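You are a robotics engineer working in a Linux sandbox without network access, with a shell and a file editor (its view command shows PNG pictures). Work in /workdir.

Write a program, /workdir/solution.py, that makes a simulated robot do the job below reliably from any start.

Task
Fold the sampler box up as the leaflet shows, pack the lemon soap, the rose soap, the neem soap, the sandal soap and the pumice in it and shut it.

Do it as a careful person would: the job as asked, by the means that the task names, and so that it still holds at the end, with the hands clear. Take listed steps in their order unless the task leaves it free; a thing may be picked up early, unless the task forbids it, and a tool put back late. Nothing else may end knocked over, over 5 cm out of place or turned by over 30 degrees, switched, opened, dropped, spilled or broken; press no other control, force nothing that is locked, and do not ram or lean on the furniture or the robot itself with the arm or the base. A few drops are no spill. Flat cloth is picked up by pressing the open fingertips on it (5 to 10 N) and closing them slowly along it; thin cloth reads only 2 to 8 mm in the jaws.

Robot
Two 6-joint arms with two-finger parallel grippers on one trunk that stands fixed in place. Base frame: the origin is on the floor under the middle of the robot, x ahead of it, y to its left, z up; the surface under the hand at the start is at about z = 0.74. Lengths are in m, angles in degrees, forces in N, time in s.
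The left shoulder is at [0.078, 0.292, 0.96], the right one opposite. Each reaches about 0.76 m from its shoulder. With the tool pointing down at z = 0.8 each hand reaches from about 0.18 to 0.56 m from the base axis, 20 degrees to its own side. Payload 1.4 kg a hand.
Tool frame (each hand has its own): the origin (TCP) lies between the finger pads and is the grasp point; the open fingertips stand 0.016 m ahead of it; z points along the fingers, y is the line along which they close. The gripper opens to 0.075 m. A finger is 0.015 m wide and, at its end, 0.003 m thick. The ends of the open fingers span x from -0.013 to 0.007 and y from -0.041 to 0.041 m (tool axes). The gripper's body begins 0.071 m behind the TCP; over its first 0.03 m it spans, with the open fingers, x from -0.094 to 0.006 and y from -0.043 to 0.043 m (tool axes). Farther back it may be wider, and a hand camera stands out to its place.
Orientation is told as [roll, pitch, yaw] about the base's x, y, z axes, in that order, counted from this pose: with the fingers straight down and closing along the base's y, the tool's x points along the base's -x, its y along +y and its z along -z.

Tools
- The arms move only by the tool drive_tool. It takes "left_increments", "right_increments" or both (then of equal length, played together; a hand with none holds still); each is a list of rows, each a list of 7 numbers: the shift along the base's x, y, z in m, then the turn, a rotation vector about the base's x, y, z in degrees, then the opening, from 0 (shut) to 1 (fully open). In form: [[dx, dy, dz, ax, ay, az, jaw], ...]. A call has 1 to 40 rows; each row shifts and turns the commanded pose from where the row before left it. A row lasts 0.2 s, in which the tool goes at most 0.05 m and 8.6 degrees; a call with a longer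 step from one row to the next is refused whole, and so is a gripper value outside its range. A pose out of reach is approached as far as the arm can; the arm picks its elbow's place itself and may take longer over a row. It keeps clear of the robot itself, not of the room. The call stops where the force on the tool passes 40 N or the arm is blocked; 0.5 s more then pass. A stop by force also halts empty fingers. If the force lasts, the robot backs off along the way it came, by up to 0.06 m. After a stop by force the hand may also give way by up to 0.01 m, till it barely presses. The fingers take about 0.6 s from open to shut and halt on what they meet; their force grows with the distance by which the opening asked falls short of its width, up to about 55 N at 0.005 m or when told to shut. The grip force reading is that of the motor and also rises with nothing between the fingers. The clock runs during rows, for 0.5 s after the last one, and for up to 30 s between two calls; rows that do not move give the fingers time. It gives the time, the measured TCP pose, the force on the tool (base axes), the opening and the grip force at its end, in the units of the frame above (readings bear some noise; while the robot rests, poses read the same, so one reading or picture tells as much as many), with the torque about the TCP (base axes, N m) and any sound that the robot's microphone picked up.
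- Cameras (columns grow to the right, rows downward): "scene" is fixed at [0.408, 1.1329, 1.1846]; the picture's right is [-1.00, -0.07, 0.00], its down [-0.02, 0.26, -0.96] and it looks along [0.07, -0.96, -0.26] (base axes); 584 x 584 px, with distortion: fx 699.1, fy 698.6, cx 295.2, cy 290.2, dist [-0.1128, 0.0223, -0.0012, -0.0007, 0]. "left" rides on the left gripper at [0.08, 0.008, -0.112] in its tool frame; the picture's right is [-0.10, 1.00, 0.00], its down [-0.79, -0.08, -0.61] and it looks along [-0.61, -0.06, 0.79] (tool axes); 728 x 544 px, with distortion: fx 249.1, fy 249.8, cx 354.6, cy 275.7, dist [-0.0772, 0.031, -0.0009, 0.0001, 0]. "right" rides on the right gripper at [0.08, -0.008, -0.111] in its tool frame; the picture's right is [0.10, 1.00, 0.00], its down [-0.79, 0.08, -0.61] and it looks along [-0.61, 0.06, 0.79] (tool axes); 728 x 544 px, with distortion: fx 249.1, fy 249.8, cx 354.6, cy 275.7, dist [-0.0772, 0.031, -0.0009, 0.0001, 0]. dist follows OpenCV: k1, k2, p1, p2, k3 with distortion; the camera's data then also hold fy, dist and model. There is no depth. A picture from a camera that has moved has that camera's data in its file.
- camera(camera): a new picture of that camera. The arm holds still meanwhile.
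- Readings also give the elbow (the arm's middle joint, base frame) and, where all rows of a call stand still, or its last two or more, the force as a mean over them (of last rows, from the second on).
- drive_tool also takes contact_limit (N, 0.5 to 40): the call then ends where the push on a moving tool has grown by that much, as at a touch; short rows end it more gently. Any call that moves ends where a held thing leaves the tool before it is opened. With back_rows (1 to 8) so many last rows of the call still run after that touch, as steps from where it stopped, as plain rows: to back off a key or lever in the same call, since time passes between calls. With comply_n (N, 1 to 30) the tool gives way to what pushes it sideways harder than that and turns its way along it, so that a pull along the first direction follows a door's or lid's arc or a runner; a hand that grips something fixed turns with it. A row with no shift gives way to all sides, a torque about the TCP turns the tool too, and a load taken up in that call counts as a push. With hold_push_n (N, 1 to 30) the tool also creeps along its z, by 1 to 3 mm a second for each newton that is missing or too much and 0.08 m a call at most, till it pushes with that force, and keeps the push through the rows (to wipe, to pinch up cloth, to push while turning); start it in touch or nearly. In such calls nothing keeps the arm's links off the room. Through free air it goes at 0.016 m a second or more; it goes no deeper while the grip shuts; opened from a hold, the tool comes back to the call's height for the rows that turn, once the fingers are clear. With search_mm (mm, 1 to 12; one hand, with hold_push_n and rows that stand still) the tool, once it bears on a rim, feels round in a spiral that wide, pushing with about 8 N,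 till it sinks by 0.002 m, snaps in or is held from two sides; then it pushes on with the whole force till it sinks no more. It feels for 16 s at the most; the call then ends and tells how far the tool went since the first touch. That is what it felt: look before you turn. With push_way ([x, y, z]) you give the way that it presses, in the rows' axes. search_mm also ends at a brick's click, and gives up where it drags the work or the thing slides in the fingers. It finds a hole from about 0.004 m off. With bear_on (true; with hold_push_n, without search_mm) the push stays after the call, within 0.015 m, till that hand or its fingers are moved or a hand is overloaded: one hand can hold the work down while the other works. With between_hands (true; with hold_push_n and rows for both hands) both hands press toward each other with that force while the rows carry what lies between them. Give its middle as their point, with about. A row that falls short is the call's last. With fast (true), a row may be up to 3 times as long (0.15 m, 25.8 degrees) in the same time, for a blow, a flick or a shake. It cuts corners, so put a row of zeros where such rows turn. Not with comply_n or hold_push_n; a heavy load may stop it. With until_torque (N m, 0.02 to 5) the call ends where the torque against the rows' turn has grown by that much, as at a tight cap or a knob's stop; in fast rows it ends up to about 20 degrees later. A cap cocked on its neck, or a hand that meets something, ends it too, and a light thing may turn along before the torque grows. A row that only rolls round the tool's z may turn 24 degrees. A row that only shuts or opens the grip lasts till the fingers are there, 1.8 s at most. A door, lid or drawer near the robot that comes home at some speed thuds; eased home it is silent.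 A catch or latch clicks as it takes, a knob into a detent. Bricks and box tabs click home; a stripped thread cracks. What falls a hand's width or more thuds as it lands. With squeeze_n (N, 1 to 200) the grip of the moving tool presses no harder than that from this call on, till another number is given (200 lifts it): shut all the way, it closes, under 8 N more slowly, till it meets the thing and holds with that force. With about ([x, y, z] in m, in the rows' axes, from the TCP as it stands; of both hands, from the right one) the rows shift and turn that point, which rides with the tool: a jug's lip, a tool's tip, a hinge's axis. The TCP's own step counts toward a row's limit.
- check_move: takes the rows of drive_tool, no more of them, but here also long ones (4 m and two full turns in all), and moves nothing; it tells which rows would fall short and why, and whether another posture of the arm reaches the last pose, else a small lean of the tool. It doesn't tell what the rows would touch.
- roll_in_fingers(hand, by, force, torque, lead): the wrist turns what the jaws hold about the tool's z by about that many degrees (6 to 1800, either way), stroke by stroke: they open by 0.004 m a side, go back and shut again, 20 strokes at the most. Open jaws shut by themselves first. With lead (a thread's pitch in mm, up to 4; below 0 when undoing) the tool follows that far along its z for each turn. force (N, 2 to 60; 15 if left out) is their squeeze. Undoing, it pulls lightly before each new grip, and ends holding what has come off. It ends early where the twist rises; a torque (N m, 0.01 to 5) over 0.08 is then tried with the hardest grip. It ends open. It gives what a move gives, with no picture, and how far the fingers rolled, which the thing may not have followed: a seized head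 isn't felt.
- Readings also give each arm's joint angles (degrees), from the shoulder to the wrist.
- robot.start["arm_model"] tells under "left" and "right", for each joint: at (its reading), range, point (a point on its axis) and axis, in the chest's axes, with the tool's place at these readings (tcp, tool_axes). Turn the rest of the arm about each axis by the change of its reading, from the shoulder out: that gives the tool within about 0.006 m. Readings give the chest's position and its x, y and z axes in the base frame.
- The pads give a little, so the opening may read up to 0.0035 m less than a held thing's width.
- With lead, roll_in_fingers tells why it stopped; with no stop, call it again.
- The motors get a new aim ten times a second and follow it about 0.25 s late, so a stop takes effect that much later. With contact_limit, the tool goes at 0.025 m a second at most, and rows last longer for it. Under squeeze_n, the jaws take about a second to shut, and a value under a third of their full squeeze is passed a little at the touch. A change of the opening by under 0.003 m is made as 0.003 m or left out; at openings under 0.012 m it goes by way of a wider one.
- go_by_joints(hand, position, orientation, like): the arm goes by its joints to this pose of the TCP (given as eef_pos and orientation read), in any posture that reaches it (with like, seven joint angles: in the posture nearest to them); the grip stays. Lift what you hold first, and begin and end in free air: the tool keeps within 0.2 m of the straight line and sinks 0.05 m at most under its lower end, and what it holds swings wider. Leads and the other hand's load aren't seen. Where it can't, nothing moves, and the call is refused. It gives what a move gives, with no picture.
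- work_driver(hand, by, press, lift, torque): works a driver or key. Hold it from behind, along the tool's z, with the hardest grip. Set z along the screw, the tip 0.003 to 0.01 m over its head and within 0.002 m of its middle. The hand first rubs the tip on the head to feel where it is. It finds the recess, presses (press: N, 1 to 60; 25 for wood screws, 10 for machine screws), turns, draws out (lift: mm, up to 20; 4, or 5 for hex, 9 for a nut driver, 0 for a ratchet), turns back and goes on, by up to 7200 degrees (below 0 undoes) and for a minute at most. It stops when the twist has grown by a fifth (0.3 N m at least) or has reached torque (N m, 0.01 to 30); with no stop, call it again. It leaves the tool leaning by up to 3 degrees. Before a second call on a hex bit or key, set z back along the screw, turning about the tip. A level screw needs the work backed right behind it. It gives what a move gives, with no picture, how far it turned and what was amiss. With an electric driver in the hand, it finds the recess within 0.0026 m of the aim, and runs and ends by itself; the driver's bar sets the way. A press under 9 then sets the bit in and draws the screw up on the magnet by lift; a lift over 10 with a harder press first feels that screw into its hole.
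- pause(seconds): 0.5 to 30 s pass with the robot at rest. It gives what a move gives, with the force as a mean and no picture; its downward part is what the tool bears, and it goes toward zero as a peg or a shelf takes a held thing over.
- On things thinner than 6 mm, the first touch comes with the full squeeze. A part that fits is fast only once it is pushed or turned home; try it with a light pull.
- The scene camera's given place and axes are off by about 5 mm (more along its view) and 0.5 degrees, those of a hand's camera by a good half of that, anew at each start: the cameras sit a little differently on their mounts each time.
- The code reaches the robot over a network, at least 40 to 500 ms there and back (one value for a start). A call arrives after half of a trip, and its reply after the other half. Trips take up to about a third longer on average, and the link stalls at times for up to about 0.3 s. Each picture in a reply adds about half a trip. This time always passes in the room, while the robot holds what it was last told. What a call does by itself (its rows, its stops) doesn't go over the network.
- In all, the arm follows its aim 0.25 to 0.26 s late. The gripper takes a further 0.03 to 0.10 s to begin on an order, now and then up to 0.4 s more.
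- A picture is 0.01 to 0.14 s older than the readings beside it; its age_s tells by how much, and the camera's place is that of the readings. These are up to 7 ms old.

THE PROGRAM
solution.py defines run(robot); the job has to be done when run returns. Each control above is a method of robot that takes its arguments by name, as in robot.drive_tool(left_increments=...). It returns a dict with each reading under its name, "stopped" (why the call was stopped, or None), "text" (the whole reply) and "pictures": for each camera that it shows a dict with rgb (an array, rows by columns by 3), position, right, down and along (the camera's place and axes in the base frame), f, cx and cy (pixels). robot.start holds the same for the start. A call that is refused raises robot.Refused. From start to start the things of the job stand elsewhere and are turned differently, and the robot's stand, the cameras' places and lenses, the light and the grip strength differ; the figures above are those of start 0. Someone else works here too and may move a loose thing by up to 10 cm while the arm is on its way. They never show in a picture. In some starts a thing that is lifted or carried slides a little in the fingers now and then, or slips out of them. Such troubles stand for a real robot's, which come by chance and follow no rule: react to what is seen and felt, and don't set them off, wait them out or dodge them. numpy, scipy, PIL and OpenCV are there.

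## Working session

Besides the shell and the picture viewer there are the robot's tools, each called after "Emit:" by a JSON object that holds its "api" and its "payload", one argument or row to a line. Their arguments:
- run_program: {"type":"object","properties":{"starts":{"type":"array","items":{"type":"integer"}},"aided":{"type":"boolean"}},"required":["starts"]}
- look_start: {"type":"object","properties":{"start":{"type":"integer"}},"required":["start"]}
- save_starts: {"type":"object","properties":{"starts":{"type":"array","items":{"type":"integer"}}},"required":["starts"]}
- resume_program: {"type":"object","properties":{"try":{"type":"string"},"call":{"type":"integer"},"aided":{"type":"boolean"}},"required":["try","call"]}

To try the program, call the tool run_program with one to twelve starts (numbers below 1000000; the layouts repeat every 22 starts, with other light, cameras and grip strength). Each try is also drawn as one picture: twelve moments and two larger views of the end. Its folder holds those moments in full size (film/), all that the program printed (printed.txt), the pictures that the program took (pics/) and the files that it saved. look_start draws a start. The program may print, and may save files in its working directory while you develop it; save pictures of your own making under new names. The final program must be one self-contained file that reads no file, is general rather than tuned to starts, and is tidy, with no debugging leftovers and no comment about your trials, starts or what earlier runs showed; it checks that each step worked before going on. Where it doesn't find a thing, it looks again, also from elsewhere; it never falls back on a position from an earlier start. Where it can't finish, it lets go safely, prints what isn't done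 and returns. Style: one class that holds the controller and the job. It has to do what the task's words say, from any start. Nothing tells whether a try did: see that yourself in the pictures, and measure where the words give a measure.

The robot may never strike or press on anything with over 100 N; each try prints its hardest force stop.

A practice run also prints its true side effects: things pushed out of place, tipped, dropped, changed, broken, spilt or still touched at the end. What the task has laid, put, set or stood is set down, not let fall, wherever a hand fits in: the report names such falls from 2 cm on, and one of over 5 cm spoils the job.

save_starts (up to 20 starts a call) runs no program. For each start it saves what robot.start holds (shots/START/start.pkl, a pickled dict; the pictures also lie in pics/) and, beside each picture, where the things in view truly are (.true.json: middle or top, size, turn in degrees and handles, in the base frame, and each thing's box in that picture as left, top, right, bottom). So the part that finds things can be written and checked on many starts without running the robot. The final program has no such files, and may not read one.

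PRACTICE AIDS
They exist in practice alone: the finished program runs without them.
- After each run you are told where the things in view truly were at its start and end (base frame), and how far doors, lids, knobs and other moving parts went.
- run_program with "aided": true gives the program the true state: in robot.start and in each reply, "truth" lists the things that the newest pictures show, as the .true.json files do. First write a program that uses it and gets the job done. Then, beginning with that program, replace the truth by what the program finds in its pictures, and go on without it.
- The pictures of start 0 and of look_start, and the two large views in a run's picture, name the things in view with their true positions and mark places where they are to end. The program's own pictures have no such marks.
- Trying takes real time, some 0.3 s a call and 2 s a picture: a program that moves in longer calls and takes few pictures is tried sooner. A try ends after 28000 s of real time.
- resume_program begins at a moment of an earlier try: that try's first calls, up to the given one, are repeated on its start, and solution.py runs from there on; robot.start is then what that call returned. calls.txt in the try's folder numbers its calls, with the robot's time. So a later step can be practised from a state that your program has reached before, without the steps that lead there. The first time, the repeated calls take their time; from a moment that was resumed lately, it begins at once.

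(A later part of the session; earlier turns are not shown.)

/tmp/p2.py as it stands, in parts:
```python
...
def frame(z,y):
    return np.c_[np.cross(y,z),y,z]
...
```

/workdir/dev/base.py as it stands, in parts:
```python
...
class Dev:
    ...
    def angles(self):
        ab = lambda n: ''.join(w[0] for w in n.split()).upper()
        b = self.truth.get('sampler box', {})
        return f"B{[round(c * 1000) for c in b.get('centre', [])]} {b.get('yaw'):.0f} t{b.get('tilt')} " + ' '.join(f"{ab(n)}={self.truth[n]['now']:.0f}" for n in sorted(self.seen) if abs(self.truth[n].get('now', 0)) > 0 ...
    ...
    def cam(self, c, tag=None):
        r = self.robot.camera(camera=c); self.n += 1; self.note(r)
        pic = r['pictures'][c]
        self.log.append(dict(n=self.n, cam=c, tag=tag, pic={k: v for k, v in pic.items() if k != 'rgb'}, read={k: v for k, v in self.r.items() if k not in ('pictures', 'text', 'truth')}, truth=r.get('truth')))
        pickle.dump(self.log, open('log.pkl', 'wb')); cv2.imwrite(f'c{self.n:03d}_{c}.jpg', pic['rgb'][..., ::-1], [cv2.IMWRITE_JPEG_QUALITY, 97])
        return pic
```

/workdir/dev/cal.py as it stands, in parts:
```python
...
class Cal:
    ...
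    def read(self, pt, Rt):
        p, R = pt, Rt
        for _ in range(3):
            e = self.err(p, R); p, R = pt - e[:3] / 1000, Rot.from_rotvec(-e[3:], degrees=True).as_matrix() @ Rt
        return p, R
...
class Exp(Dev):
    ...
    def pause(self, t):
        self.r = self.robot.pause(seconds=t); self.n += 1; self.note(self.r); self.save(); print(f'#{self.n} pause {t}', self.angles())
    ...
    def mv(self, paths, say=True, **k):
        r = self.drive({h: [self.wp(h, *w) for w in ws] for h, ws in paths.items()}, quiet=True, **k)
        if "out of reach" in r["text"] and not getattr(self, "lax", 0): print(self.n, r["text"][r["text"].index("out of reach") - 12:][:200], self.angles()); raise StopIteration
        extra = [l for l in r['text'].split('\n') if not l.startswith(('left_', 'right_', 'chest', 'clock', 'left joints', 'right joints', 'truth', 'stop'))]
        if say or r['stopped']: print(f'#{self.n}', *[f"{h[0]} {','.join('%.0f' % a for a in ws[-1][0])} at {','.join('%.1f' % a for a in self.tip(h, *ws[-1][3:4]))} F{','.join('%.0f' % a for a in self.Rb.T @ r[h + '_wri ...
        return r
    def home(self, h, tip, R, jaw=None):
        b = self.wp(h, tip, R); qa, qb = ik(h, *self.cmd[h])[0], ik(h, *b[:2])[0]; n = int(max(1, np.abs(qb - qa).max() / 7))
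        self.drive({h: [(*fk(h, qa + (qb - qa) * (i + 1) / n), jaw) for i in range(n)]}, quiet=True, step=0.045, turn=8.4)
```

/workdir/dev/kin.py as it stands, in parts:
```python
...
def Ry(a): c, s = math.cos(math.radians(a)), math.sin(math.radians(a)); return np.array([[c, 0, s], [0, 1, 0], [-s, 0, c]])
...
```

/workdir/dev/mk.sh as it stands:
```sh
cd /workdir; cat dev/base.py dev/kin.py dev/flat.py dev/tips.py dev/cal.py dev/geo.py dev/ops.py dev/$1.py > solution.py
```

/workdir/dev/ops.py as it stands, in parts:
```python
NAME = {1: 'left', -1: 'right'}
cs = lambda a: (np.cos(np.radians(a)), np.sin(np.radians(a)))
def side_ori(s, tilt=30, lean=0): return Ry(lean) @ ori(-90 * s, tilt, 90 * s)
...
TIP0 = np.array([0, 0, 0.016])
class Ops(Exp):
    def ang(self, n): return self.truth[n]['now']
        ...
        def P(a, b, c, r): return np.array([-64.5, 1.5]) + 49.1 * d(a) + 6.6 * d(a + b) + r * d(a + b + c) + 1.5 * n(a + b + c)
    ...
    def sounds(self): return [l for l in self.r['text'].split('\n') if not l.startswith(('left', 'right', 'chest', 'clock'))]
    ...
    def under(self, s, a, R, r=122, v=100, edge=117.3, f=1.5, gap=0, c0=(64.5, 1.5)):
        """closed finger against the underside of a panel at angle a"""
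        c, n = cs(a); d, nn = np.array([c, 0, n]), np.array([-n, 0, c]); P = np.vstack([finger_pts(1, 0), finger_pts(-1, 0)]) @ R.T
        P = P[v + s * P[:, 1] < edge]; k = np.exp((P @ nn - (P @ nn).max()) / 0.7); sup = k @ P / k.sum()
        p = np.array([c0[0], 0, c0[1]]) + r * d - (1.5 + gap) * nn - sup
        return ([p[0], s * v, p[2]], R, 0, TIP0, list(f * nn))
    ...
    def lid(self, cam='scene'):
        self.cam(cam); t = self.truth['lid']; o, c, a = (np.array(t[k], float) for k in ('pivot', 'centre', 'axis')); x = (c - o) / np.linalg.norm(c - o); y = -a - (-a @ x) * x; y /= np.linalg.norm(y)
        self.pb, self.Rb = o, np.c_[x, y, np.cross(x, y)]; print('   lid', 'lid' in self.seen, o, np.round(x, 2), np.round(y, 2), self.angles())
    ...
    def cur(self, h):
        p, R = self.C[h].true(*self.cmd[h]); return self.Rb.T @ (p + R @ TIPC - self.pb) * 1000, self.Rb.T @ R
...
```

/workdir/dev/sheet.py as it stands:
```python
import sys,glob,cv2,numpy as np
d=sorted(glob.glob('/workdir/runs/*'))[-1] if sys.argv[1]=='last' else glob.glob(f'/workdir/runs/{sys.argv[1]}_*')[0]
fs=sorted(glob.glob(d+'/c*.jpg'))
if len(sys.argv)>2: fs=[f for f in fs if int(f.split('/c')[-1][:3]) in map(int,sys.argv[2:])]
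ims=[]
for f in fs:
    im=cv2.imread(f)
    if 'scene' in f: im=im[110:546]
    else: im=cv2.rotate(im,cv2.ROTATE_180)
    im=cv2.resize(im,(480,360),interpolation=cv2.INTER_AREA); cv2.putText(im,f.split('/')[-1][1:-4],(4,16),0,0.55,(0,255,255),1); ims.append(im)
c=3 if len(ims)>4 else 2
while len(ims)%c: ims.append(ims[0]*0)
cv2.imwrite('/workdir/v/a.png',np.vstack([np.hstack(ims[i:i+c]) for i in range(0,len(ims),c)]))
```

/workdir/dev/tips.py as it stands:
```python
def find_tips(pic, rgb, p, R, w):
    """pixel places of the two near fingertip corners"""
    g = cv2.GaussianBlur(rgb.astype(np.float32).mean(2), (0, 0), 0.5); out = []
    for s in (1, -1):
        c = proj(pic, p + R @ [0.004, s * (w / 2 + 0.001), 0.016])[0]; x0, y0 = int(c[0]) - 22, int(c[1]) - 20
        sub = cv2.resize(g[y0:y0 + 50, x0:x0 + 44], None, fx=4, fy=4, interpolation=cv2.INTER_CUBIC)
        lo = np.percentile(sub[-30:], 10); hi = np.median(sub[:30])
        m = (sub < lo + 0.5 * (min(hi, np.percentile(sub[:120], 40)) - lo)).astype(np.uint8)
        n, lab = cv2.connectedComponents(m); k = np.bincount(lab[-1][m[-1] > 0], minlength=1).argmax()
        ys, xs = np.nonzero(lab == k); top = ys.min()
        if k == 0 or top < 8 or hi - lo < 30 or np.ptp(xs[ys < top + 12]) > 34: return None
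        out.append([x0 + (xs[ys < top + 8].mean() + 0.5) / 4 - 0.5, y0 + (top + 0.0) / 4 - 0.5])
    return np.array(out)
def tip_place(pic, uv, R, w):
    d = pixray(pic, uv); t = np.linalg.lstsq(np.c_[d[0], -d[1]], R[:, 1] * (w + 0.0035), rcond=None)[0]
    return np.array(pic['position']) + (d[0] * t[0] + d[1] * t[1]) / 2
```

```bash
cd /workdir
cat >> dev/ops.py <<'E'
    def wing_let(self, s, al=60, s0=58):
        h = NAME[s]; R = Ry(90) @ side_ori(s, al)
        def W(v, n, w): return ([s0, s * v, n], R, w / 75, np.array([-0.005, np.sign(R[2, 1]) * w / 2000, 0.016]))
        def A(g, w=0, r=28):
            c, n = cs(g); return W(77 + r * c + 1.5 * n, r * n - 1.5 * c, w)
        self.mv({h: [W(46, 14, 19), W(50, 20, 35), A(125, 45)]}, step=0.004); self.mv({h: [A(g, 50) for g in (115, 105, 95, 85)]}, step=0.002); self.mv({h: [W(135, 28, 55)]})
    def shut(self, s, r=30, v=55):
        h, g = NAME[s], NAME[-s]; self.cam('scene'); self.frame(); b0, l0 = self.ang('back wall'), self.ang('lid')
        Rg = side_ori(-s, 30, -10); S = lambda u, z=35, f=0: ([u, -s * 40, z], Rg, 0, TIP0, [f, 0, 0])
        self.home(g, S(-90, 100)[0], Rg, 0); self.mv({g: [S(-90), S(-74)]})
        def W(b, l, tilt, f=0, gap=0, out=0, r=r):
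            R = Ry(min(0, b + l - 95)) @ side_ori(s, tilt); w = self.under(s, b + l, R, r, v, 77, f, gap, (64.5 + 49.2 * cs(b)[0], 1.5 + 49.2 * cs(b)[1]))
            return (np.array(w[0]) + [0, s * out, 0],) + w[1:]
        a = W(b0, l0, 55, gap=12, out=60); self.home(h, a[0] + [0, 0, 80], a[1], 0); self.mv({h: [a, W(b0, l0, 55, gap=12)]})
        self.mv({h: [W(b, l0, 55, 1.5) for b in np.linspace(b0, 90, 5)], g: [S(-72, f=1)]}, step=0.008); self.cam('scene')
        for l, t in ((40, 45), (50, 35), (60, 30), (70, 25), (80, 25), (90, 25)):
            self.mv({h: [W(91, l, t, 2 + l / 30)]}, step=0.004); print(self.sounds())
        self.cam('scene'); self.W = W
E
cat > dev/e27.py <<'E'
def run(robot):
    D = Ops(robot, (41, 207)); D.terse = 1; D.mv({'right': [([58, -150, 28], Ry(90) @ side_ori(-1, 60), 0.7)]}); D.lid(); D.wing_let(1); D.frame()
    D.home('right', [0, -200, 130], side_ori(-1, 20)); D.shut(1); D.cam('left')
    R = side_ori(-1, 25); P = lambda z, f=0: ([-45, -25, z], R, 0, TIP0, [0, 0, -f])
    D.mv({'right': [([-85, -40, 35], R, 0, TIP0), ([-85, -40, 90], R, 0, TIP0), P(90), P(62)]}); D.mv({'right': [P(52, 12)]}, step=0.003); print(D.sounds()); D.cam('scene'); D.pause(5)
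    p, R2 = D.cur('left'); D.mv({'left': [(p + [0, 0, 10], R2, 0)]}, step=0.002); D.mv({'left': [(p + [0, 80, 80], R2, 0)]})
    D.mv({'right': [P(56), P(70), P(90)]}, step=0.003); D.mv({'right': [([-45, -180, 130], R, 0, TIP0)]}); D.pause(5); D.cam('scene'); print(D.angles())
E
sh dev/mk.sh e27
```

```text
(no output)
```

Emit:
{"api": "resume_program", "payload": {
  "try": "041_start20",
  "call": 207,
  "aided": true
}}

```text
start 20: the program crashed; ended at 437 s after 1 calls; force stops 0; side effects: sampler lid is still touched; sampler left dust is still touched; picture: runs/042_start20/film.png
truly, at the start (base frame, m): sampler box middle [0.349, -0.086, 0.741], turned -91.0 degrees; lemon soap middle [0.315, 0.197, 0.749], turned 10.0 degrees; sampler box inside top [0.35, -0.086, 0.743], turned -91.0 degrees; rose soap middle [0.394, -0.285, 0.749], turned 177.0 degrees; neem soap middle [0.589, 0.128, 0.749], turned 51.0 degrees; sandal soap middle [0.283, -0.295, 0.749], turned -59.0 degrees; pumice middle [0.36, 0.101, 0.749], turned -167.0 degrees; sampler box right side middle [0.347, -0.192, 0.741], turned to -0.0 degrees (shut 90.0, open 0.0); sampler box left front ear middle [0.26, 0.022, 0.741], turned to -0.0 degrees (shut 90.0, open 0.0); sampler box left side middle [0.35, 0.021, 0.741], turned to -0.0 degrees (shut 90.0, open 0.0); sampler box right front ear middle [0.257, -0.19, 0.741], turned to -0.0 degrees (shut 90.0, open 0.0); sampler box right back ear middle [0.436, -0.193, 0.741], turned to 0.0 degrees (shut 90.0, open 0.0); sampler box front wall middle [0.259, -0.084, 0.741], turned to -0.0 degrees (shut 90.0, open 0.0); sampler box back wall middle [0.438, -0.087, 0.741], turned to -0.0 degrees (shut 90.0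, open 0.0); sampler box wall top middle [0.232, -0.084, 0.741], turned to -0.0 degrees (shut 90.0, open 0.0); sampler box inner wall middle [0.204, -0.083, 0.741], turned to 0.0 degrees (shut 90.0, open 0.0)
truly, at the end (base frame, m): sampler box middle [0.316, -0.085, 0.741], turned -86.0 degrees; lemon soap middle [0.315, 0.197, 0.749], turned 10.0 degrees; rose soap middle [0.394, -0.285, 0.749], turned 177.0 degrees; neem soap middle [0.589, 0.128, 0.749], turned 51.0 degrees; sandal soap middle [0.283, -0.295, 0.749], turned -59.0 degrees; pumice middle [0.36, 0.101, 0.749], turned -167.0 degrees; sampler box left lid wing middle [0.412, -0.019, 0.837], turned to 172.0 degrees (shut 90.0, open 0.0); sampler box right lid wing middle [0.406, -0.152, 0.837], turned to 103.5 degrees (shut 90.0, open 0.0); sampler box lid middle [0.418, -0.078, 0.834], turned to 46.6 degrees (shut 90.0, open 0.0); sampler box left back ear middle [0.375, -0.027, 0.766], turned to 88.0 degrees (shut 90.0, open 0.0); sampler box right back ear middle [0.381, -0.134, 0.766], turned to 90.1 degrees (shut 90.0, open 0.0); sampler box lid flap middle [0.4, -0.079, 0.893], turned to 93.0 degrees (shut 90.0, open 0.0); sampler box back wall middle [0.399, -0.079, 0.758], turned to 42.2 degrees (shut 90.0, open 0.0); sampler box right side middle [0.322, -0.166, 0.766], turned to 90.2 degrees (shut 90.0, open 0.0); sampler box left side middle [0.311, -0.003, 0.766], turned to 90.5 degrees (shut 90.0, open 0.0); sampler box right front ear middle [0.259, -0.141, 0.766], turned to 89.6 degrees (shut 90.0, open 0.0)
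truly, parts that move: sampler box right side turns from 90 (shut) to 0 (open) degrees: -0 at the start, -0 to 90.2 on the way, 90.2 at the end; sampler box left front ear turns from 90 (shut) to 0 (open) degrees: -0 at the start, -0 to -0 on the way, -0 at the end; sampler box left side turns from 90 (shut) to 0 (open) degrees: -0 at the start, -0 to 90.5 on the way, 90.5 at the end; sampler box right front ear turns from 90 (shut) to 0 (open) degrees: -0 at the start, -0 to 89.6 on the way, 89.6 at the end; sampler box right back ear turns from 90 (shut) to 0 (open) degrees: 0 at the start, 0 to 90.1 on the way, 90.1 at the end; sampler box front wall turns from 90 (shut) to 0 (open) degrees: -0 at the start, -0 to -0 on the way, -0 at the end; sampler box back wall turns from 90 (shut) to 0 (open) degrees: -0 at the start, -0 to 42.2 on the way, 42.2 at the end; sampler box wall top turns from 90 (shut) to 0 (open) degrees: -0 at the start, -0 to 80.5 on the way, 80.5 at the end
Traceback (most recent call last):
  File "solution.py", line 488, in run
    D = Ops(robot, (41, 207)); D.terse = 1; D.mv({'right': [([58, -150, 28], Ry(90) @ side_ori(-1, 60), 0.7)]}); D.lid(); D.wing_let(1); D.frame()
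                                            ~~~~^^^^^^^^^^^^^^^^^^^^^^^^^^^^^^^^^^^^^^^^^^^^^^^^^^^^^^^^^^^^^^^
  File "solution.py", line 243, in mv
    if "out of reach" in r["text"] and not getattr(self, "lax", 0): print(self.n, r["text"][r["text"].index("out of reach") - 12:][:200], self.angles()); raise StopIteration
                                                                                                                                                          ^^^^^^^^^^^^^^^^^^^
StopIteration
```

```bash
cd /workdir; cat $(ls -d runs/* | tail -1)/log.txt; python3 dev/sheet.py last
```

```text
   REACH right [58, -150, 28] [ -6. 110.  14. 150.  42. -92.]
208 
right hand out of reach, approached as far as the arm can: row 5 (row 5: joint 4 at its end (1 is at the shoulder); short by 0.007 m and 6.0 degrees)
right joints allow a turn about the tool's z of:  B[316, -85, 741] -86 t0 BW=42 LLW=172 L=47 LF=93 RLW=104Traceback (most recent call last):
  File "/workdir/dev/sheet.py", line 13, in <module>
    cv2.imwrite('/workdir/v/a.png',np.vstack([np.hstack(ims[i:i+c]) for i in range(0,len(ims),c)]))
                                   ~~~~~~~~~^^^^^^^^^^^^^^^^^^^^^^^^^^^^^^^^^^^^^^^^^^^^^^^^^^^^^^
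    return _nx.concatenate(arrs, 0, dtype=dtype, casting=casting)
           ~~~~~~~~~~~~~~~^^^^^^^^^^^^^^^^^^^^^^^^^^^^^^^^^^^^^^^
ValueError: need at least one array to concatenate
```

View /workdir/v/a.png

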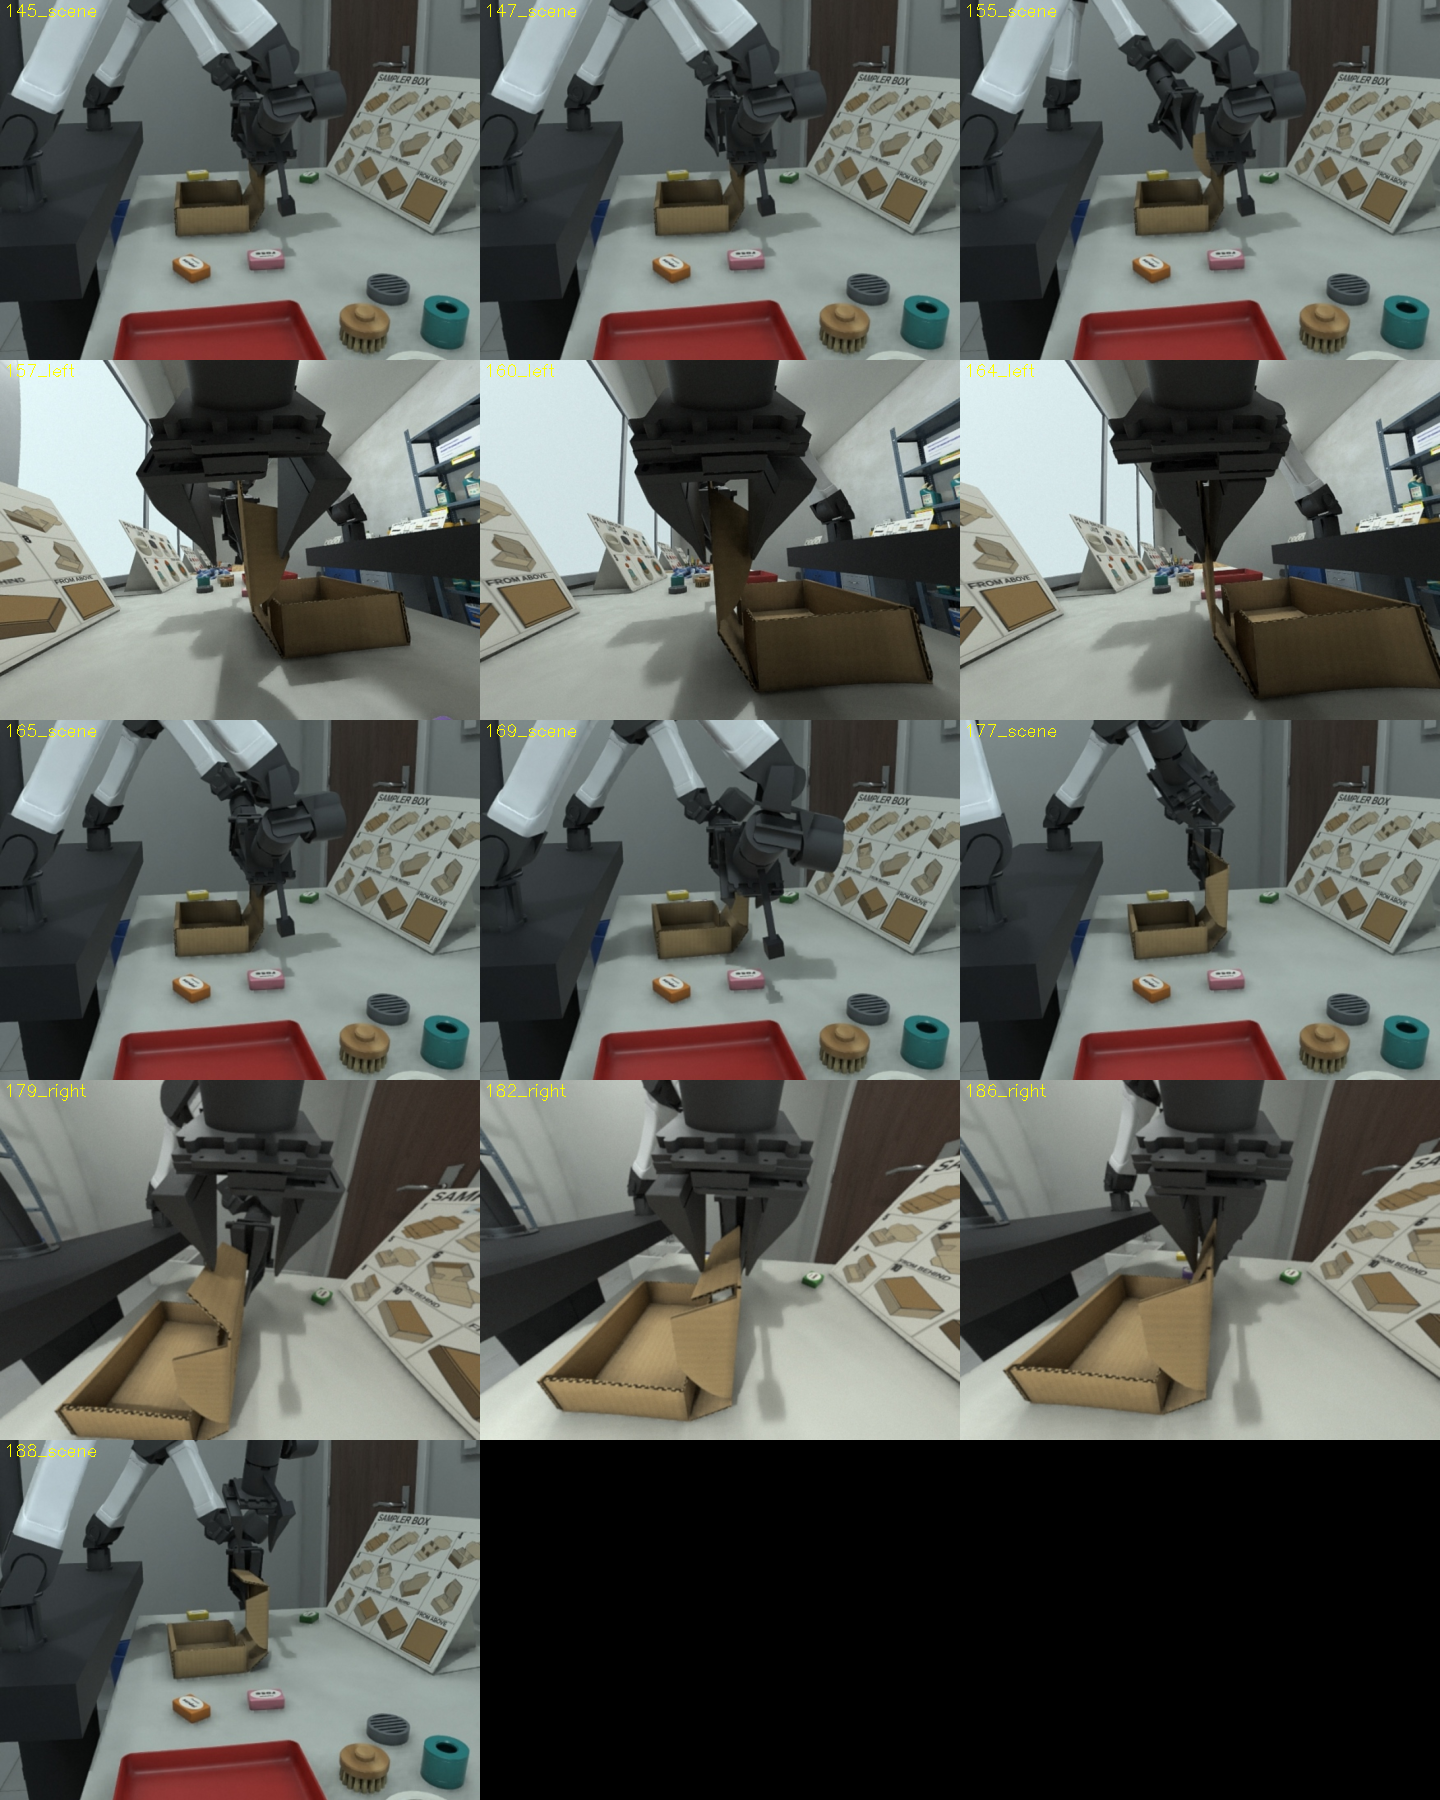

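```bash
cd /workdir; sed -i "s/D.terse = 1; D.mv({'right': \[(\[58, -150/D.terse = 1; D.lid(); D.mv({'right': [([58, -150/; s/0.7)\]}); D.lid(); D.wing_let/0.7)]}); D.wing_let/" dev/e27.py; sh dev/mk.sh e27; sed -i 's/(480,360)/(400,300)/' dev/sheet.py; sed -i '1a import os\nif os.path.exists("/workdir/v/a.png"): os.remove("/workdir/v/a.png")' dev/sheet.py
```

```text
(no output)
```

Emit:
{"api": "resume_program", "payload": {
  "try": "041_start20",
  "call": 207,
  "aided": true
}}

```text
start 20: the program crashed; ended at 471 s after 23 calls; force stops 2, the hardest at 56 N; side effects: none; picture: runs/043_start20/film.png
truly, at the start (base frame, m): sampler box middle [0.349, -0.086, 0.741], turned -91.0 degrees; lemon soap middle [0.315, 0.197, 0.749], turned 10.0 degrees; sampler box inside top [0.35, -0.086, 0.743], turned -91.0 degrees; rose soap middle [0.394, -0.285, 0.749], turned 177.0 degrees; neem soap middle [0.589, 0.128, 0.749], turned 51.0 degrees; sandal soap middle [0.283, -0.295, 0.749], turned -59.0 degrees; pumice middle [0.36, 0.101, 0.749], turned -167.0 degrees; sampler box right side middle [0.347, -0.192, 0.741], turned to -0.0 degrees (shut 90.0, open 0.0); sampler box left front ear middle [0.26, 0.022, 0.741], turned to -0.0 degrees (shut 90.0, open 0.0); sampler box left side middle [0.35, 0.021, 0.741], turned to -0.0 degrees (shut 90.0, open 0.0); sampler box right front ear middle [0.257, -0.19, 0.741], turned to -0.0 degrees (shut 90.0, open 0.0); sampler box right back ear middle [0.436, -0.193, 0.741], turned to 0.0 degrees (shut 90.0, open 0.0); sampler box front wall middle [0.259, -0.084, 0.741], turned to -0.0 degrees (shut 90.0, open 0.0); sampler box back wall middle [0.438, -0.087, 0.741], turned to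 -0.0 degrees (shut 90.0, open 0.0); sampler box wall top middle [0.232, -0.084, 0.741], turned to -0.0 degrees (shut 90.0, open 0.0); sampler box inner wall middle [0.204, -0.083, 0.741], turned to 0.0 degrees (shut 90.0, open 0.0)
truly, at the end (base frame, m): sampler box middle [0.302, -0.11, 0.741], turned -80.0 degrees; lemon soap middle [0.315, 0.197, 0.749], turned 10.0 degrees; sampler box inside top [0.304, -0.11, 0.743], turned -80.0 degrees; rose soap middle [0.394, -0.285, 0.749], turned 177.0 degrees; neem soap middle [0.589, 0.128, 0.749], turned 51.0 degrees; sandal soap middle [0.283, -0.295, 0.749], turned -59.0 degrees; pumice middle [0.36, 0.101, 0.749], turned -167.0 degrees; sampler box left side middle [0.288, -0.03, 0.766], turned to 90.5 degrees (shut 90.0, open 0.0); sampler box left back ear middle [0.354, -0.046, 0.766], turned to 87.8 degrees (shut 90.0, open 0.0); sampler box wall top middle [0.241, -0.12, 0.791], turned to 80.5 degrees (shut 90.0, open 0.0); sampler box right front ear middle [0.25, -0.172, 0.766], turned to 89.6 degrees (shut 90.0, open 0.0); sampler box inner wall middle [0.245, -0.12, 0.767], turned to 98.5 degrees (shut 90.0, open 0.0); sampler box front wall middle [0.238, -0.121, 0.766], turned to 89.5 degrees (shut 90.0, open 0.0); sampler box left lid wing middle [0.415, -0.017, 0.828], turned to 103.5 degrees (shut 90.0, open 0.0); sampler box back wall middle [0.386, -0.095, 0.754], turned to 30.6 degrees (shut 90.0, open 0.0); sampler box right side middle [0.316, -0.19, 0.766], turned to 90.2 degrees (shut 90.0, open 0.0)
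truly, parts that move: sampler box right side turns from 90 (shut) to 0 (open) degrees: -0 at the start, -0 to 90.2 on the way, 90.2 at the end; sampler box left front ear turns from 90 (shut) to 0 (open) degrees: -0 at the start, -0 to -0 on the way, -0 at the end; sampler box left side turns from 90 (shut) to 0 (open) degrees: -0 at the start, -0 to 90.5 on the way, 90.5 at the end; sampler box right front ear turns from 90 (shut) to 0 (open) degrees: -0 at the start, -0 to 89.6 on the way, 89.6 at the end; sampler box right back ear turns from 90 (shut) to 0 (open) degrees: 0 at the start, 0 to 90.1 on the way, 90 at the end; sampler box front wall turns from 90 (shut) to 0 (open) degrees: -0 at the start, -0 to 89.5 on the way, 89.5 at the end; sampler box back wall turns from 90 (shut) to 0 (open) degrees: -0 at the start, -0 to 42.2 on the way, 30.6 at the end; sampler box wall top turns from 90 (shut) to 0 (open) degrees: -0 at the start, -0 to 80.5 on the way, 80.5 at the end
Traceback (most recent call last):
  File "solution.py", line 491, in run
    D.mv({'right': [([-85, -40, 35], R, 0, TIP0), ([-85, -40, 90], R, 0, TIP0), P(90), P(62)]}); D.mv({'right': [P(52, 12)]}, step=0.003); print(D.sounds()); D.cam('scene'); D.pause(5)
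    ~~~~^^^^^^^^^^^^^^^^^^^^^^^^^^^^^^^^^^^^^^^^^^^^^^^^^^^^^^^^^^^^^^^^^^^^^^^^^^^^^^^^^^^^^^^
  File "solution.py", line 243, in mv
    if "out of reach" in r["text"] and not getattr(self, "lax", 0): print(self.n, r["text"][r["text"].index("out of reach") - 12:][:200], self.angles()); raise StopIteration
                                                                                                                                                          ^^^^^^^^^^^^^^^^^^^
StopIteration
```

```bash
cd /workdir; cat $(ls -d runs/* | tail -1)/log.txt; python3 dev/sheet.py last
```

```text
   lid True [ 0.417 -0.078  0.774] [0.02 0.   1.  ] [-0.07  1.    0.  ] B[317, -85, 741] -86 t0 BW=42 LLW=172 L=47 LF=93 RLW=104
   REACH right [58, -150, 28] [  -9.   40.   97.   70.   34. -118.]
#209 r 58,-150,28 at 58.6,-148.7,27.3 F1,-0,-0   B[316, -85, 742] -86 t0 BW=42 LLW=172 L=47 LF=93 RLW=104
#210 l 58,62,24 at 56.5,63.1,24.4 F-1,0,1   B[303, -109, 741] -80 t0 BW=36 LLW=104 L=28 LF=93 RLW=103
#211 l 58,81,28 at 57.6,81.4,28.2 F0,0,-1   B[302, -109, 741] -80 t0 BW=31 LLW=104 L=26 LF=93 RLW=103
#212 l 58,135,28 at 57.1,137.3,28.2 F-0,-1,-2   B[302, -109, 741] -80 t0 BW=31 LLW=104 L=26 LF=93 RLW=103
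#216 r -74,-40,35 at -73.9,-40.8,33.7 F-0,0,-1   B[302, -109, 741] -80 t0 LLW=104 L=26
#218 l 226,55,-33 at 228.1,115.6,5.0 F1,0,-0 stopped in row 4 (left hand): the force on the tool passed its limit a  B[302, -109, 741] -80 t0 BW=31 LLW=104 L=26
#219 l 56,55,79 at 228.1,109.2,3.1 F1,-1,-0 r -72,-40,35 at -72.9,-41.5,33.6 F-0,1,0 stopped in row 3 (left hand): the force on the tool passed its limit a  B[302, -109, 741] -80 t0 BW=31 LLW=104 L=26
#222 l 48,55,76 at 38.3,58.0,71.5 F1,0,-2   B[302, -110, 741] -80 t0 BW=31 LLW=104 L=25
['stops so far: 2, the hardest at 56 N']
#223 l 43,55,73 at 32.8,59.3,69.1 F-0,1,-1   B[302, -110, 741] -80 t0 BW=31 LLW=104 L=25
['stops so far: 2, the hardest at 56 N']
#224 l 40,55,68 at 31.4,59.9,64.7 F-1,2,-1   B[302, -110, 741] -80 t0 BW=31 LLW=104 L=25
['stops so far: 2, the hardest at 56 N']
#225 l 37,55,63 at 30.5,60.2,60.3 F0,1,-1   B[302, -110, 741] -80 t0 BW=31 LLW=104 L=25
['stops so far: 2, the hardest at 56 N']
#226 l 35,55,58 at 29.7,60.4,55.5 F-1,0,0   B[302, -110, 741] -80 t0 BW=31 LLW=104 L=25
['stops so far: 2, the hardest at 56 N']
#227 l 34,55,53 at 30.8,60.5,49.8 F1,-1,-0   B[302, -110, 741] -80 t0 BW=31 LLW=104 L=25
['stops so far: 2, the hardest at 56 N']
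230 
right hand out of reach, approached as far as the arm can: row 6 (row 6: the arm would meet the other arm; short by 0.005 m and 0.0 degrees)
right joints allow a turn about the tool's z of: [200.0, - B[302, -110, 741] -80 t0 BW=31 LLW=104
```

```bash
cd /workdir; sed -i 's/R = Ry(min(0, b + l - 95)) @ side_ori(s, tilt)/R = Ry(max(0, 92 - b - l)) @ side_ori(s, tilt)/' dev/ops.py; cat > dev/e27.py <<'E'
def run(robot):
    D = Ops(robot, (43, 212)); D.terse = 1; D.frame(); D.lax = 1
    D.home('right', [0, -200, 130], side_ori(-1, 20)); D.shut(1); D.cam('left')
    R = side_ori(-1, 35); P = lambda z, f=0: ([-45, -45, z], R, 0, TIP0, [0, 0, -f])
    D.mv({'right': [([-85, -45, 35], R, 0, TIP0), ([-85, -45, 90], R, 0, TIP0), P(90), P(62)]}); D.mv({'right': [P(52, 12)]}, step=0.003); print(D.sounds()); D.cam('scene'); D.pause(5)
    p, R2 = D.cur('left'); D.mv({'left': [(p + [0, 0, 10], R2, 0)]}, step=0.002); D.mv({'left': [(p + [0, 80, 80], R2, 0)]})
    D.mv({'right': [P(56), P(70), P(90)]}, step=0.003); D.mv({'right': [([-45, -180, 130], R, 0, TIP0)]}); D.pause(5); D.cam('scene'); print(D.angles())
E
sh dev/mk.sh e27
```

```text
(no output)
```

Emit:
{"api": "resume_program", "payload": {
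  "try": "043_start20",
  "call": 212,
  "aided": true
}}

```text
start 20: the program ran to its end; ended at 488 s after 26 calls; force stops 2, the hardest at 70 N; side effects: none; picture: runs/044_start20/film.png
truly, at the start (base frame, m): sampler box middle [0.349, -0.086, 0.741], turned -91.0 degrees; lemon soap middle [0.315, 0.197, 0.749], turned 10.0 degrees; sampler box inside top [0.35, -0.086, 0.743], turned -91.0 degrees; rose soap middle [0.394, -0.285, 0.749], turned 177.0 degrees; neem soap middle [0.589, 0.128, 0.749], turned 51.0 degrees; sandal soap middle [0.283, -0.295, 0.749], turned -59.0 degrees; pumice middle [0.36, 0.101, 0.749], turned -167.0 degrees; sampler box right side middle [0.347, -0.192, 0.741], turned to -0.0 degrees (shut 90.0, open 0.0); sampler box left front ear middle [0.26, 0.022, 0.741], turned to -0.0 degrees (shut 90.0, open 0.0); sampler box left side middle [0.35, 0.021, 0.741], turned to -0.0 degrees (shut 90.0, open 0.0); sampler box right front ear middle [0.257, -0.19, 0.741], turned to -0.0 degrees (shut 90.0, open 0.0); sampler box right back ear middle [0.436, -0.193, 0.741], turned to 0.0 degrees (shut 90.0, open 0.0); sampler box front wall middle [0.259, -0.084, 0.741], turned to -0.0 degrees (shut 90.0, open 0.0); sampler box back wall middle [0.438, -0.087, 0.741], turned to -0.0 degrees (shut 90.0, open 0.0); sampler box wall top middle [0.232, -0.084, 0.741], turned to -0.0 degrees (shut 90.0, open 0.0); sampler box inner wall middle [0.204, -0.083, 0.741], turned to 0.0 degrees (shut 90.0, open 0.0)
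truly, at the end (base frame, m): sampler box middle [0.305, -0.123, 0.741], turned -82.0 degrees; lemon soap middle [0.271, 0.186, 0.749], turned 9.0 degrees; sampler box inside top [0.306, -0.122, 0.743], turned -82.0 degrees; rose soap middle [0.394, -0.285, 0.749], turned 177.0 degrees; neem soap middle [0.589, 0.128, 0.749], turned 51.0 degrees; sandal soap middle [0.283, -0.295, 0.749], turned -59.0 degrees; pumice middle [0.355, 0.096, 0.749], turned -166.0 degrees; sampler box left side middle [0.293, -0.043, 0.766], turned to 91.6 degrees (shut 90.0, open 0.0); sampler box left lid wing middle [0.42, -0.032, 0.828], turned to 103.5 degrees (shut 90.0, open 0.0); sampler box right side middle [0.317, -0.203, 0.766], turned to 90.2 degrees (shut 90.0, open 0.0); sampler box left back ear middle [0.359, -0.061, 0.765], turned to 87.8 degrees (shut 90.0, open 0.0); sampler box right front ear middle [0.252, -0.183, 0.766], turned to 89.6 degrees (shut 90.0, open 0.0); sampler box wall top middle [0.244, -0.132, 0.791], turned to 80.5 degrees (shut 90.0, open 0.0); sampler box right back ear middle [0.373, -0.167, 0.766], turned to 90.0 degrees (shut 90.0, open 0.0); sampler box right lid wing middle [0.441, -0.176, 0.828], turned to 103.4 degrees (shut 90.0, open 0.0); sampler box inner wall middle [0.248, -0.131, 0.767], turned to 98.5 degrees (shut 90.0, open 0.0)
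truly, parts that move: sampler box right side turns from 90 (shut) to 0 (open) degrees: -0 at the start, -0 to 90.2 on the way, 90.2 at the end; sampler box left front ear turns from 90 (shut) to 0 (open) degrees: -0 at the start, -0 to -0 on the way, -0 at the end; sampler box left side turns from 90 (shut) to 0 (open) degrees: -0 at the start, -0 to 91.6 on the way, 91.6 at the end; sampler box right front ear turns from 90 (shut) to 0 (open) degrees: -0 at the start, -0 to 89.6 on the way, 89.6 at the end; sampler box right back ear turns from 90 (shut) to 0 (open) degrees: 0 at the start, 0 to 90.1 on the way, 90 at the end; sampler box front wall turns from 90 (shut) to 0 (open) degrees: -0 at the start, -0 to 89.5 on the way, 89.5 at the end; sampler box back wall turns from 90 (shut) to 0 (open) degrees: -0 at the start, -0 to 42.2 on the way, 30.6 at the end; sampler box wall top turns from 90 (shut) to 0 (open) degrees: -0 at the start, -0 to 80.5 on the way, 80.5 at the end
```

```bash
cd /workdir; cat $(ls -d runs/* | tail -1)/log.txt; python3 dev/sheet.py last
```

```text
#216 r -74,-40,35 at -74.3,-41.2,33.8 F0,1,0   B[302, -109, 741] -80 t0 LLW=104 L=26
#218 l 90,55,-59 at 67.1,117.9,4.9 F-1,-0,-0 stopped in row 4 (left hand): the force on the tool passed its limit a  B[302, -109, 741] -80 t0 BW=31 LLW=104
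#219 l 56,55,79 at 67.7,98.2,0.1 F1,-0,-1 r -72,-40,35 at -72.9,-41.4,34.4 F0,-1,-0 stopped in row 7 (left hand): the force on the tool passed its limit a  B[302, -109, 741] -80 t0 BW=31 LLW=104
#221 l 48,55,76 at 38.3,59.7,66.2 F1,-1,-1   B[305, -122, 741] -81 t0 BW=31 LLW=104
['stops so far: 2, the hardest at 70 N']
#222 l 43,55,73 at 34.6,60.2,63.5 F-0,1,-1   B[305, -122, 741] -81 t0 BW=31 LLW=104
['stops so far: 2, the hardest at 70 N']
#223 l 40,55,68 at 33.0,60.6,59.3 F-1,2,0   B[305, -122, 741] -81 t0 BW=31 LLW=104
['stops so far: 2, the hardest at 70 N']
#224 l 37,55,63 at 32.0,61.5,54.9 F-1,2,0   B[305, -122, 741] -81 t0 BW=31 LLW=104
['stops so far: 2, the hardest at 70 N']
#225 l 35,55,58 at 31.2,61.6,50.6 F1,-1,4   B[305, -122, 741] -81 t0 BW=31 LLW=104
['stops so far: 2, the hardest at 70 N']
#226 l 34,55,53 at 32.3,61.8,48.8 F-1,3,15   B[305, -122, 741] -81 t0 BW=31 LLW=104
['stops so far: 2, the hardest at 70 N']
#229 r -45,-45,62 at -49.7,-48.5,59.4 F-0,0,1   B[305, -122, 741] -81 t0 BW=31 LLW=104
#230 r -45,-45,52 at -52.8,-56.0,43.6 F-0,-0,1   B[305, -122, 741] -81 t0 BW=31 LLW=104
['stops so far: 2, the hardest at 70 N']
#232 pause 5 B[305, -123, 741] -82 t0 BW=31 LLW=104
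#233 l 31,61,59 at 31.7,59.9,53.4 F-0,0,-1   B[305, -123, 741] -82 t0 BW=31 LLW=104
#234 l 31,141,129 at 34.5,139.2,122.9 F0,-1,-0   B[305, -123, 741] -82 t0 BW=31 LLW=104
#235 r -45,-45,90 at -49.4,-47.5,87.9 F-1,1,0   B[305, -123, 741] -82 t0 BW=31 LLW=104
   REACH right [-45, -180, 130] [ -12.    7.  122.   70.   59. -119.]
#236 r -45,-180,130 at -49.2,-174.3,124.7 F-1,2,-0  right hand out of reach, approached as far as the arm can: row 5 (row 5: joint 6 at its end (1 is at the shoulder); short by 0.007 m and 0.0 degrees) B[305, -123, 741] -82 t0 LLW=104 RLW=103
#237 pause 5 B[305, -123, 741] -82 t0 LLW=104 RLW=103
B[305, -123, 741] -82 t0 LLW=104 RLW=103
```

View /workdir/v/a.png

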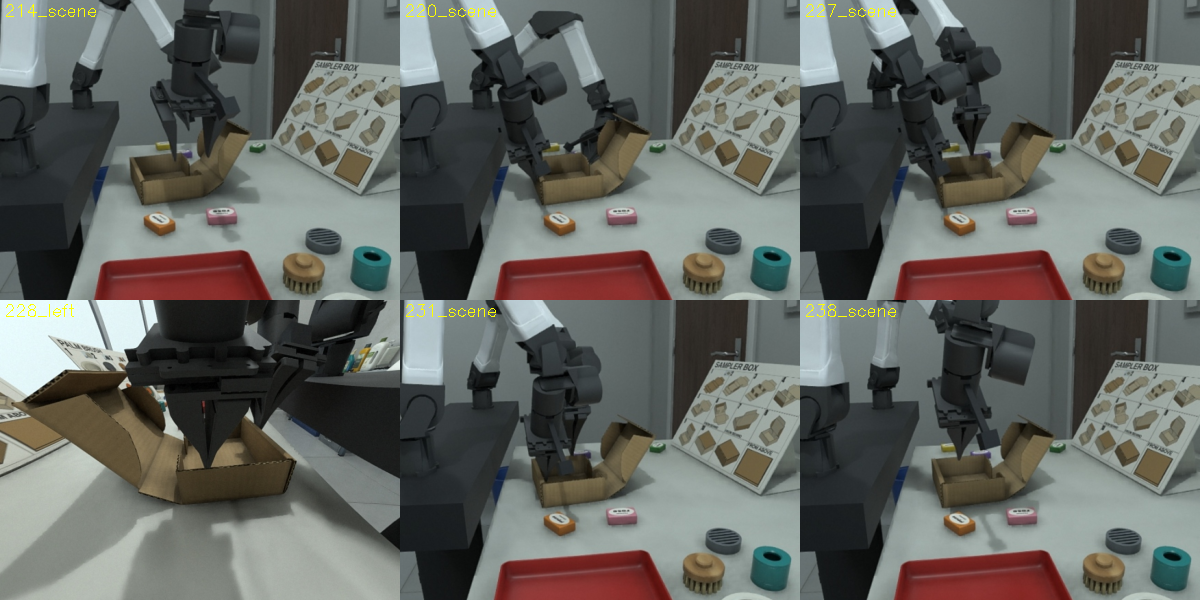

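```bash
cd /workdir; python3 - <<'E'
s=open('dev/ops.py').read()
i=s.index("        def W(b, l, tilt, f=0, gap=0, out=0, r=r):")
s=s[:i]+'''        def W(b, l, tilt, f=0, pitch=0, r=r):
            c, n = cs(b + l); nn = np.array([-n, 0, c]); p = np.array([64.5 + 49.2 * cs(b)[0] + r * c, s * v, 1.5 + 49.2 * cs(b)[1] + r * n]) - 4 * nn
            return (p, Ry(pitch) @ side_ori(s, tilt), 0, TIP0, list(f * nn))
        R = W(0, 0, 50, 0, 10)[1]; u = 64.5 + 49.2 * cs(b0)[0] + 119 * cs(b0 + l0)[0] + 20
        self.home(h, [u, s * 130, 140], R, 0); self.mv({h: [([u, s * 130, 75], R, 0, TIP0), ([u, s * v, 75], R, 0, TIP0)]})
        self.mv({h: [W(70, 28, 50, 1.5, 10)], g: [S(-72, f=1)]}, step=0.012); self.mv({h: [W(90, 30, 50, 2, 0)]}, step=0.006); self.cam('scene')
        for l, t in ((40, 45), (50, 35), (60, 30), (70, 25), (80, 25), (90, 25)):
            self.mv({h: [W(91, l, t, 2 + l / 30)]}, step=0.004); print(self.sounds())
        self.cam('scene'); self.W = W
'''
open('dev/ops.py','w').write(s)
E
sed -i 's/D.lax = 1/D.lax = 0/; s/\[-45, -180, 130\]/[-45, -130, 130]/' dev/e27.py; sh dev/mk.sh e27
```

```text
(no output)
```

Emit:
{"api": "resume_program", "payload": {
  "try": "043_start20",
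  "call": 212,
  "aided": true
}}

```text
start 20: the program ran to its end; ended at 486 s after 27 calls; force stops 0; side effects: none; picture: runs/045_start20/film.png
truly, at the start (base frame, m): sampler box middle [0.349, -0.086, 0.741], turned -91.0 degrees; lemon soap middle [0.315, 0.197, 0.749], turned 10.0 degrees; sampler box inside top [0.35, -0.086, 0.743], turned -91.0 degrees; rose soap middle [0.394, -0.285, 0.749], turned 177.0 degrees; neem soap middle [0.589, 0.128, 0.749], turned 51.0 degrees; sandal soap middle [0.283, -0.295, 0.749], turned -59.0 degrees; pumice middle [0.36, 0.101, 0.749], turned -167.0 degrees; sampler box right side middle [0.347, -0.192, 0.741], turned to -0.0 degrees (shut 90.0, open 0.0); sampler box left front ear middle [0.26, 0.022, 0.741], turned to -0.0 degrees (shut 90.0, open 0.0); sampler box left side middle [0.35, 0.021, 0.741], turned to -0.0 degrees (shut 90.0, open 0.0); sampler box right front ear middle [0.257, -0.19, 0.741], turned to -0.0 degrees (shut 90.0, open 0.0); sampler box right back ear middle [0.436, -0.193, 0.741], turned to 0.0 degrees (shut 90.0, open 0.0); sampler box front wall middle [0.259, -0.084, 0.741], turned to -0.0 degrees (shut 90.0, open 0.0); sampler box back wall middle [0.438, -0.087, 0.741], turned to -0.0 degrees (shut 90.0, open 0.0); sampler box wall top middle [0.232, -0.084, 0.741], turned to -0.0 degrees (shut 90.0, open 0.0); sampler box inner wall middle [0.204, -0.083, 0.741], turned to 0.0 degrees (shut 90.0, open 0.0)
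truly, at the end (base frame, m): sampler box middle [0.232, -0.149, 0.742], turned -48.0 degrees; sampler box inside top [0.234, -0.148, 0.743], turned -48.0 degrees; rose soap middle [0.394, -0.285, 0.749], turned 177.0 degrees; neem soap middle [0.589, 0.128, 0.749], turned 51.0 degrees; sandal soap middle [0.283, -0.295, 0.749], turned -59.0 degrees; sampler box left lid wing middle [0.266, -0.021, 0.838], turned to 103.4 degrees (shut 90.0, open 0.0); sampler box lid flap middle [0.329, -0.061, 0.889], turned to 93.0 degrees (shut 90.0, open 0.0); sampler box lid middle [0.326, -0.064, 0.828], turned to 25.9 degrees (shut 90.0, open 0.0); sampler box right side middle [0.287, -0.209, 0.766], turned to 90.2 degrees (shut 90.0, open 0.0); sampler box right front ear middle [0.222, -0.229, 0.766], turned to 89.6 degrees (shut 90.0, open 0.0); sampler box wall top middle [0.187, -0.19, 0.791], turned to 80.5 degrees (shut 90.0, open 0.0); sampler box right lid wing middle [0.363, -0.129, 0.838], turned to 103.4 degrees (shut 90.0, open 0.0); sampler box right back ear middle [0.314, -0.148, 0.766], turned to 89.8 degrees (shut 90.0, open 0.0); sampler box inner wall middle [0.189, -0.188, 0.767], turned to 98.5 degrees (shut 90.0, open 0.0); sampler box front wall middle [0.184, -0.192, 0.766], turned to 89.5 degrees (shut 90.0, open 0.0); sampler box left back ear middle [0.242, -0.067, 0.766], turned to 88.2 degrees (shut 90.0, open 0.0)
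truly, parts that move: sampler box right side turns from 90 (shut) to 0 (open) degrees: -0 at the start, -0 to 90.2 on the way, 90.2 at the end; sampler box left front ear turns from 90 (shut) to 0 (open) degrees: -0 at the start, -0 to -0 on the way, -0 at the end; sampler box left side turns from 90 (shut) to 0 (open) degrees: -0 at the start, -0 to 90.5 on the way, 90.5 at the end; sampler box right front ear turns from 90 (shut) to 0 (open) degrees: -0 at the start, -0 to 89.6 on the way, 89.6 at the end; sampler box right back ear turns from 90 (shut) to 0 (open) degrees: 0 at the start, 0 to 90 on the way, 89.8 at the end; sampler box front wall turns from 90 (shut) to 0 (open) degrees: -0 at the start, -0 to 89.5 on the way, 89.5 at the end; sampler box back wall turns from 90 (shut) to 0 (open) degrees: -0 at the start, -0 to 82.9 on the way, 40.5 at the end; sampler box wall top turns from 90 (shut) to 0 (open) degrees: -0 at the start, -0 to 80.5 on the way, 80.5 at the end
```

```bash
cd /workdir; cat $(ls -d runs/* | tail -1)/log.txt; python3 dev/sheet.py last
```

```text
#216 r -74,-40,35 at -74.8,-40.8,33.7 F-2,1,0   B[302, -109, 741] -80 t0 LLW=104 L=26
#218 l 191,55,75 at 188.9,56.5,74.5 F-2,1,1   B[302, -109, 741] -80 t0 LLW=104 L=26 LF=93
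#219 l 81,55,78 at 79.4,56.7,78.2 F2,-1,-0 r -72,-40,35 at -71.9,-40.1,34.1 F-2,1,0   B[293, -111, 741] -70 t0 BW=52 LLW=104 L=40 LF=93
#220 l 53,55,79 at 51.3,58.7,76.1 F1,2,1   B[289, -112, 742] -63 t0 BW=66 LLW=103 L=38 LF=93
#222 l 47,55,76 at 43.9,58.9,73.5 F1,1,2   B[288, -111, 741] -61 t0 BW=70 LLW=103 L=38 LF=93
[]
#223 l 43,55,73 at 38.2,59.9,70.6 F1,1,1   B[287, -111, 741] -60 t0 BW=75 LLW=103 L=38 LF=93
[]
#224 l 39,55,69 at 37.1,59.6,66.4 F0,2,1   B[287, -111, 741] -60 t0 BW=77 LLW=103 L=39 LF=93
[]
#225 l 37,55,64 at 35.7,60.3,62.2 F1,2,2   B[287, -111, 741] -60 t0 BW=80 LLW=103 L=38 LF=93
[]
#226 l 35,55,59 at 36.3,61.0,57.6 F2,-0,3   B[287, -111, 741] -60 t0 BW=82 LLW=103 L=36
[]
#227 l 34,55,54 at 38.3,61.6,52.8 F1,1,2   B[287, -111, 741] -59 t0 BW=83 LLW=103 L=32
[]
#230 r -45,-45,62 at -45.1,-47.3,60.3 F-1,1,1   B[249, -133, 741] -60 t0 BW=64 LLW=103 L=35 RLW=103
#231 r -45,-45,52 at -48.0,-53.3,46.0 F-1,0,1   B[248, -134, 741] -59 t0 BW=63 LLW=103 L=36
[]
#233 pause 5 B[247, -135, 741] -59 t0 BW=62 LLW=103 L=37 RLW=103
#234 l 31,61,60 at 32.3,62.8,59.6 F2,-1,-2   B[237, -146, 742] -51 t0 BW=59 LLW=103 L=34 RLW=103
#235 l 31,141,130 at 32.4,140.5,129.7 F1,-2,0   B[232, -149, 742] -48 t0 BW=40 LLW=103 LF=93 RLW=103
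#236 r -45,-45,90 at -45.1,-45.4,88.7 F-1,0,-2   B[232, -149, 742] -48 t0 BW=40 LLW=103 L=26 LF=93 RLW=103
#237 r -45,-130,130 at -44.9,-129.1,128.2 F-0,0,-0   B[232, -149, 742] -48 t0 LLW=103 L=26 LF=93 RLW=103
#238 pause 5 B[232, -149, 742] -48 t0 LLW=103 L=26 LF=93 RLW=103
B[232, -149, 742] -48 t0 LLW=103 L=26 LF=93 RLW=103
```

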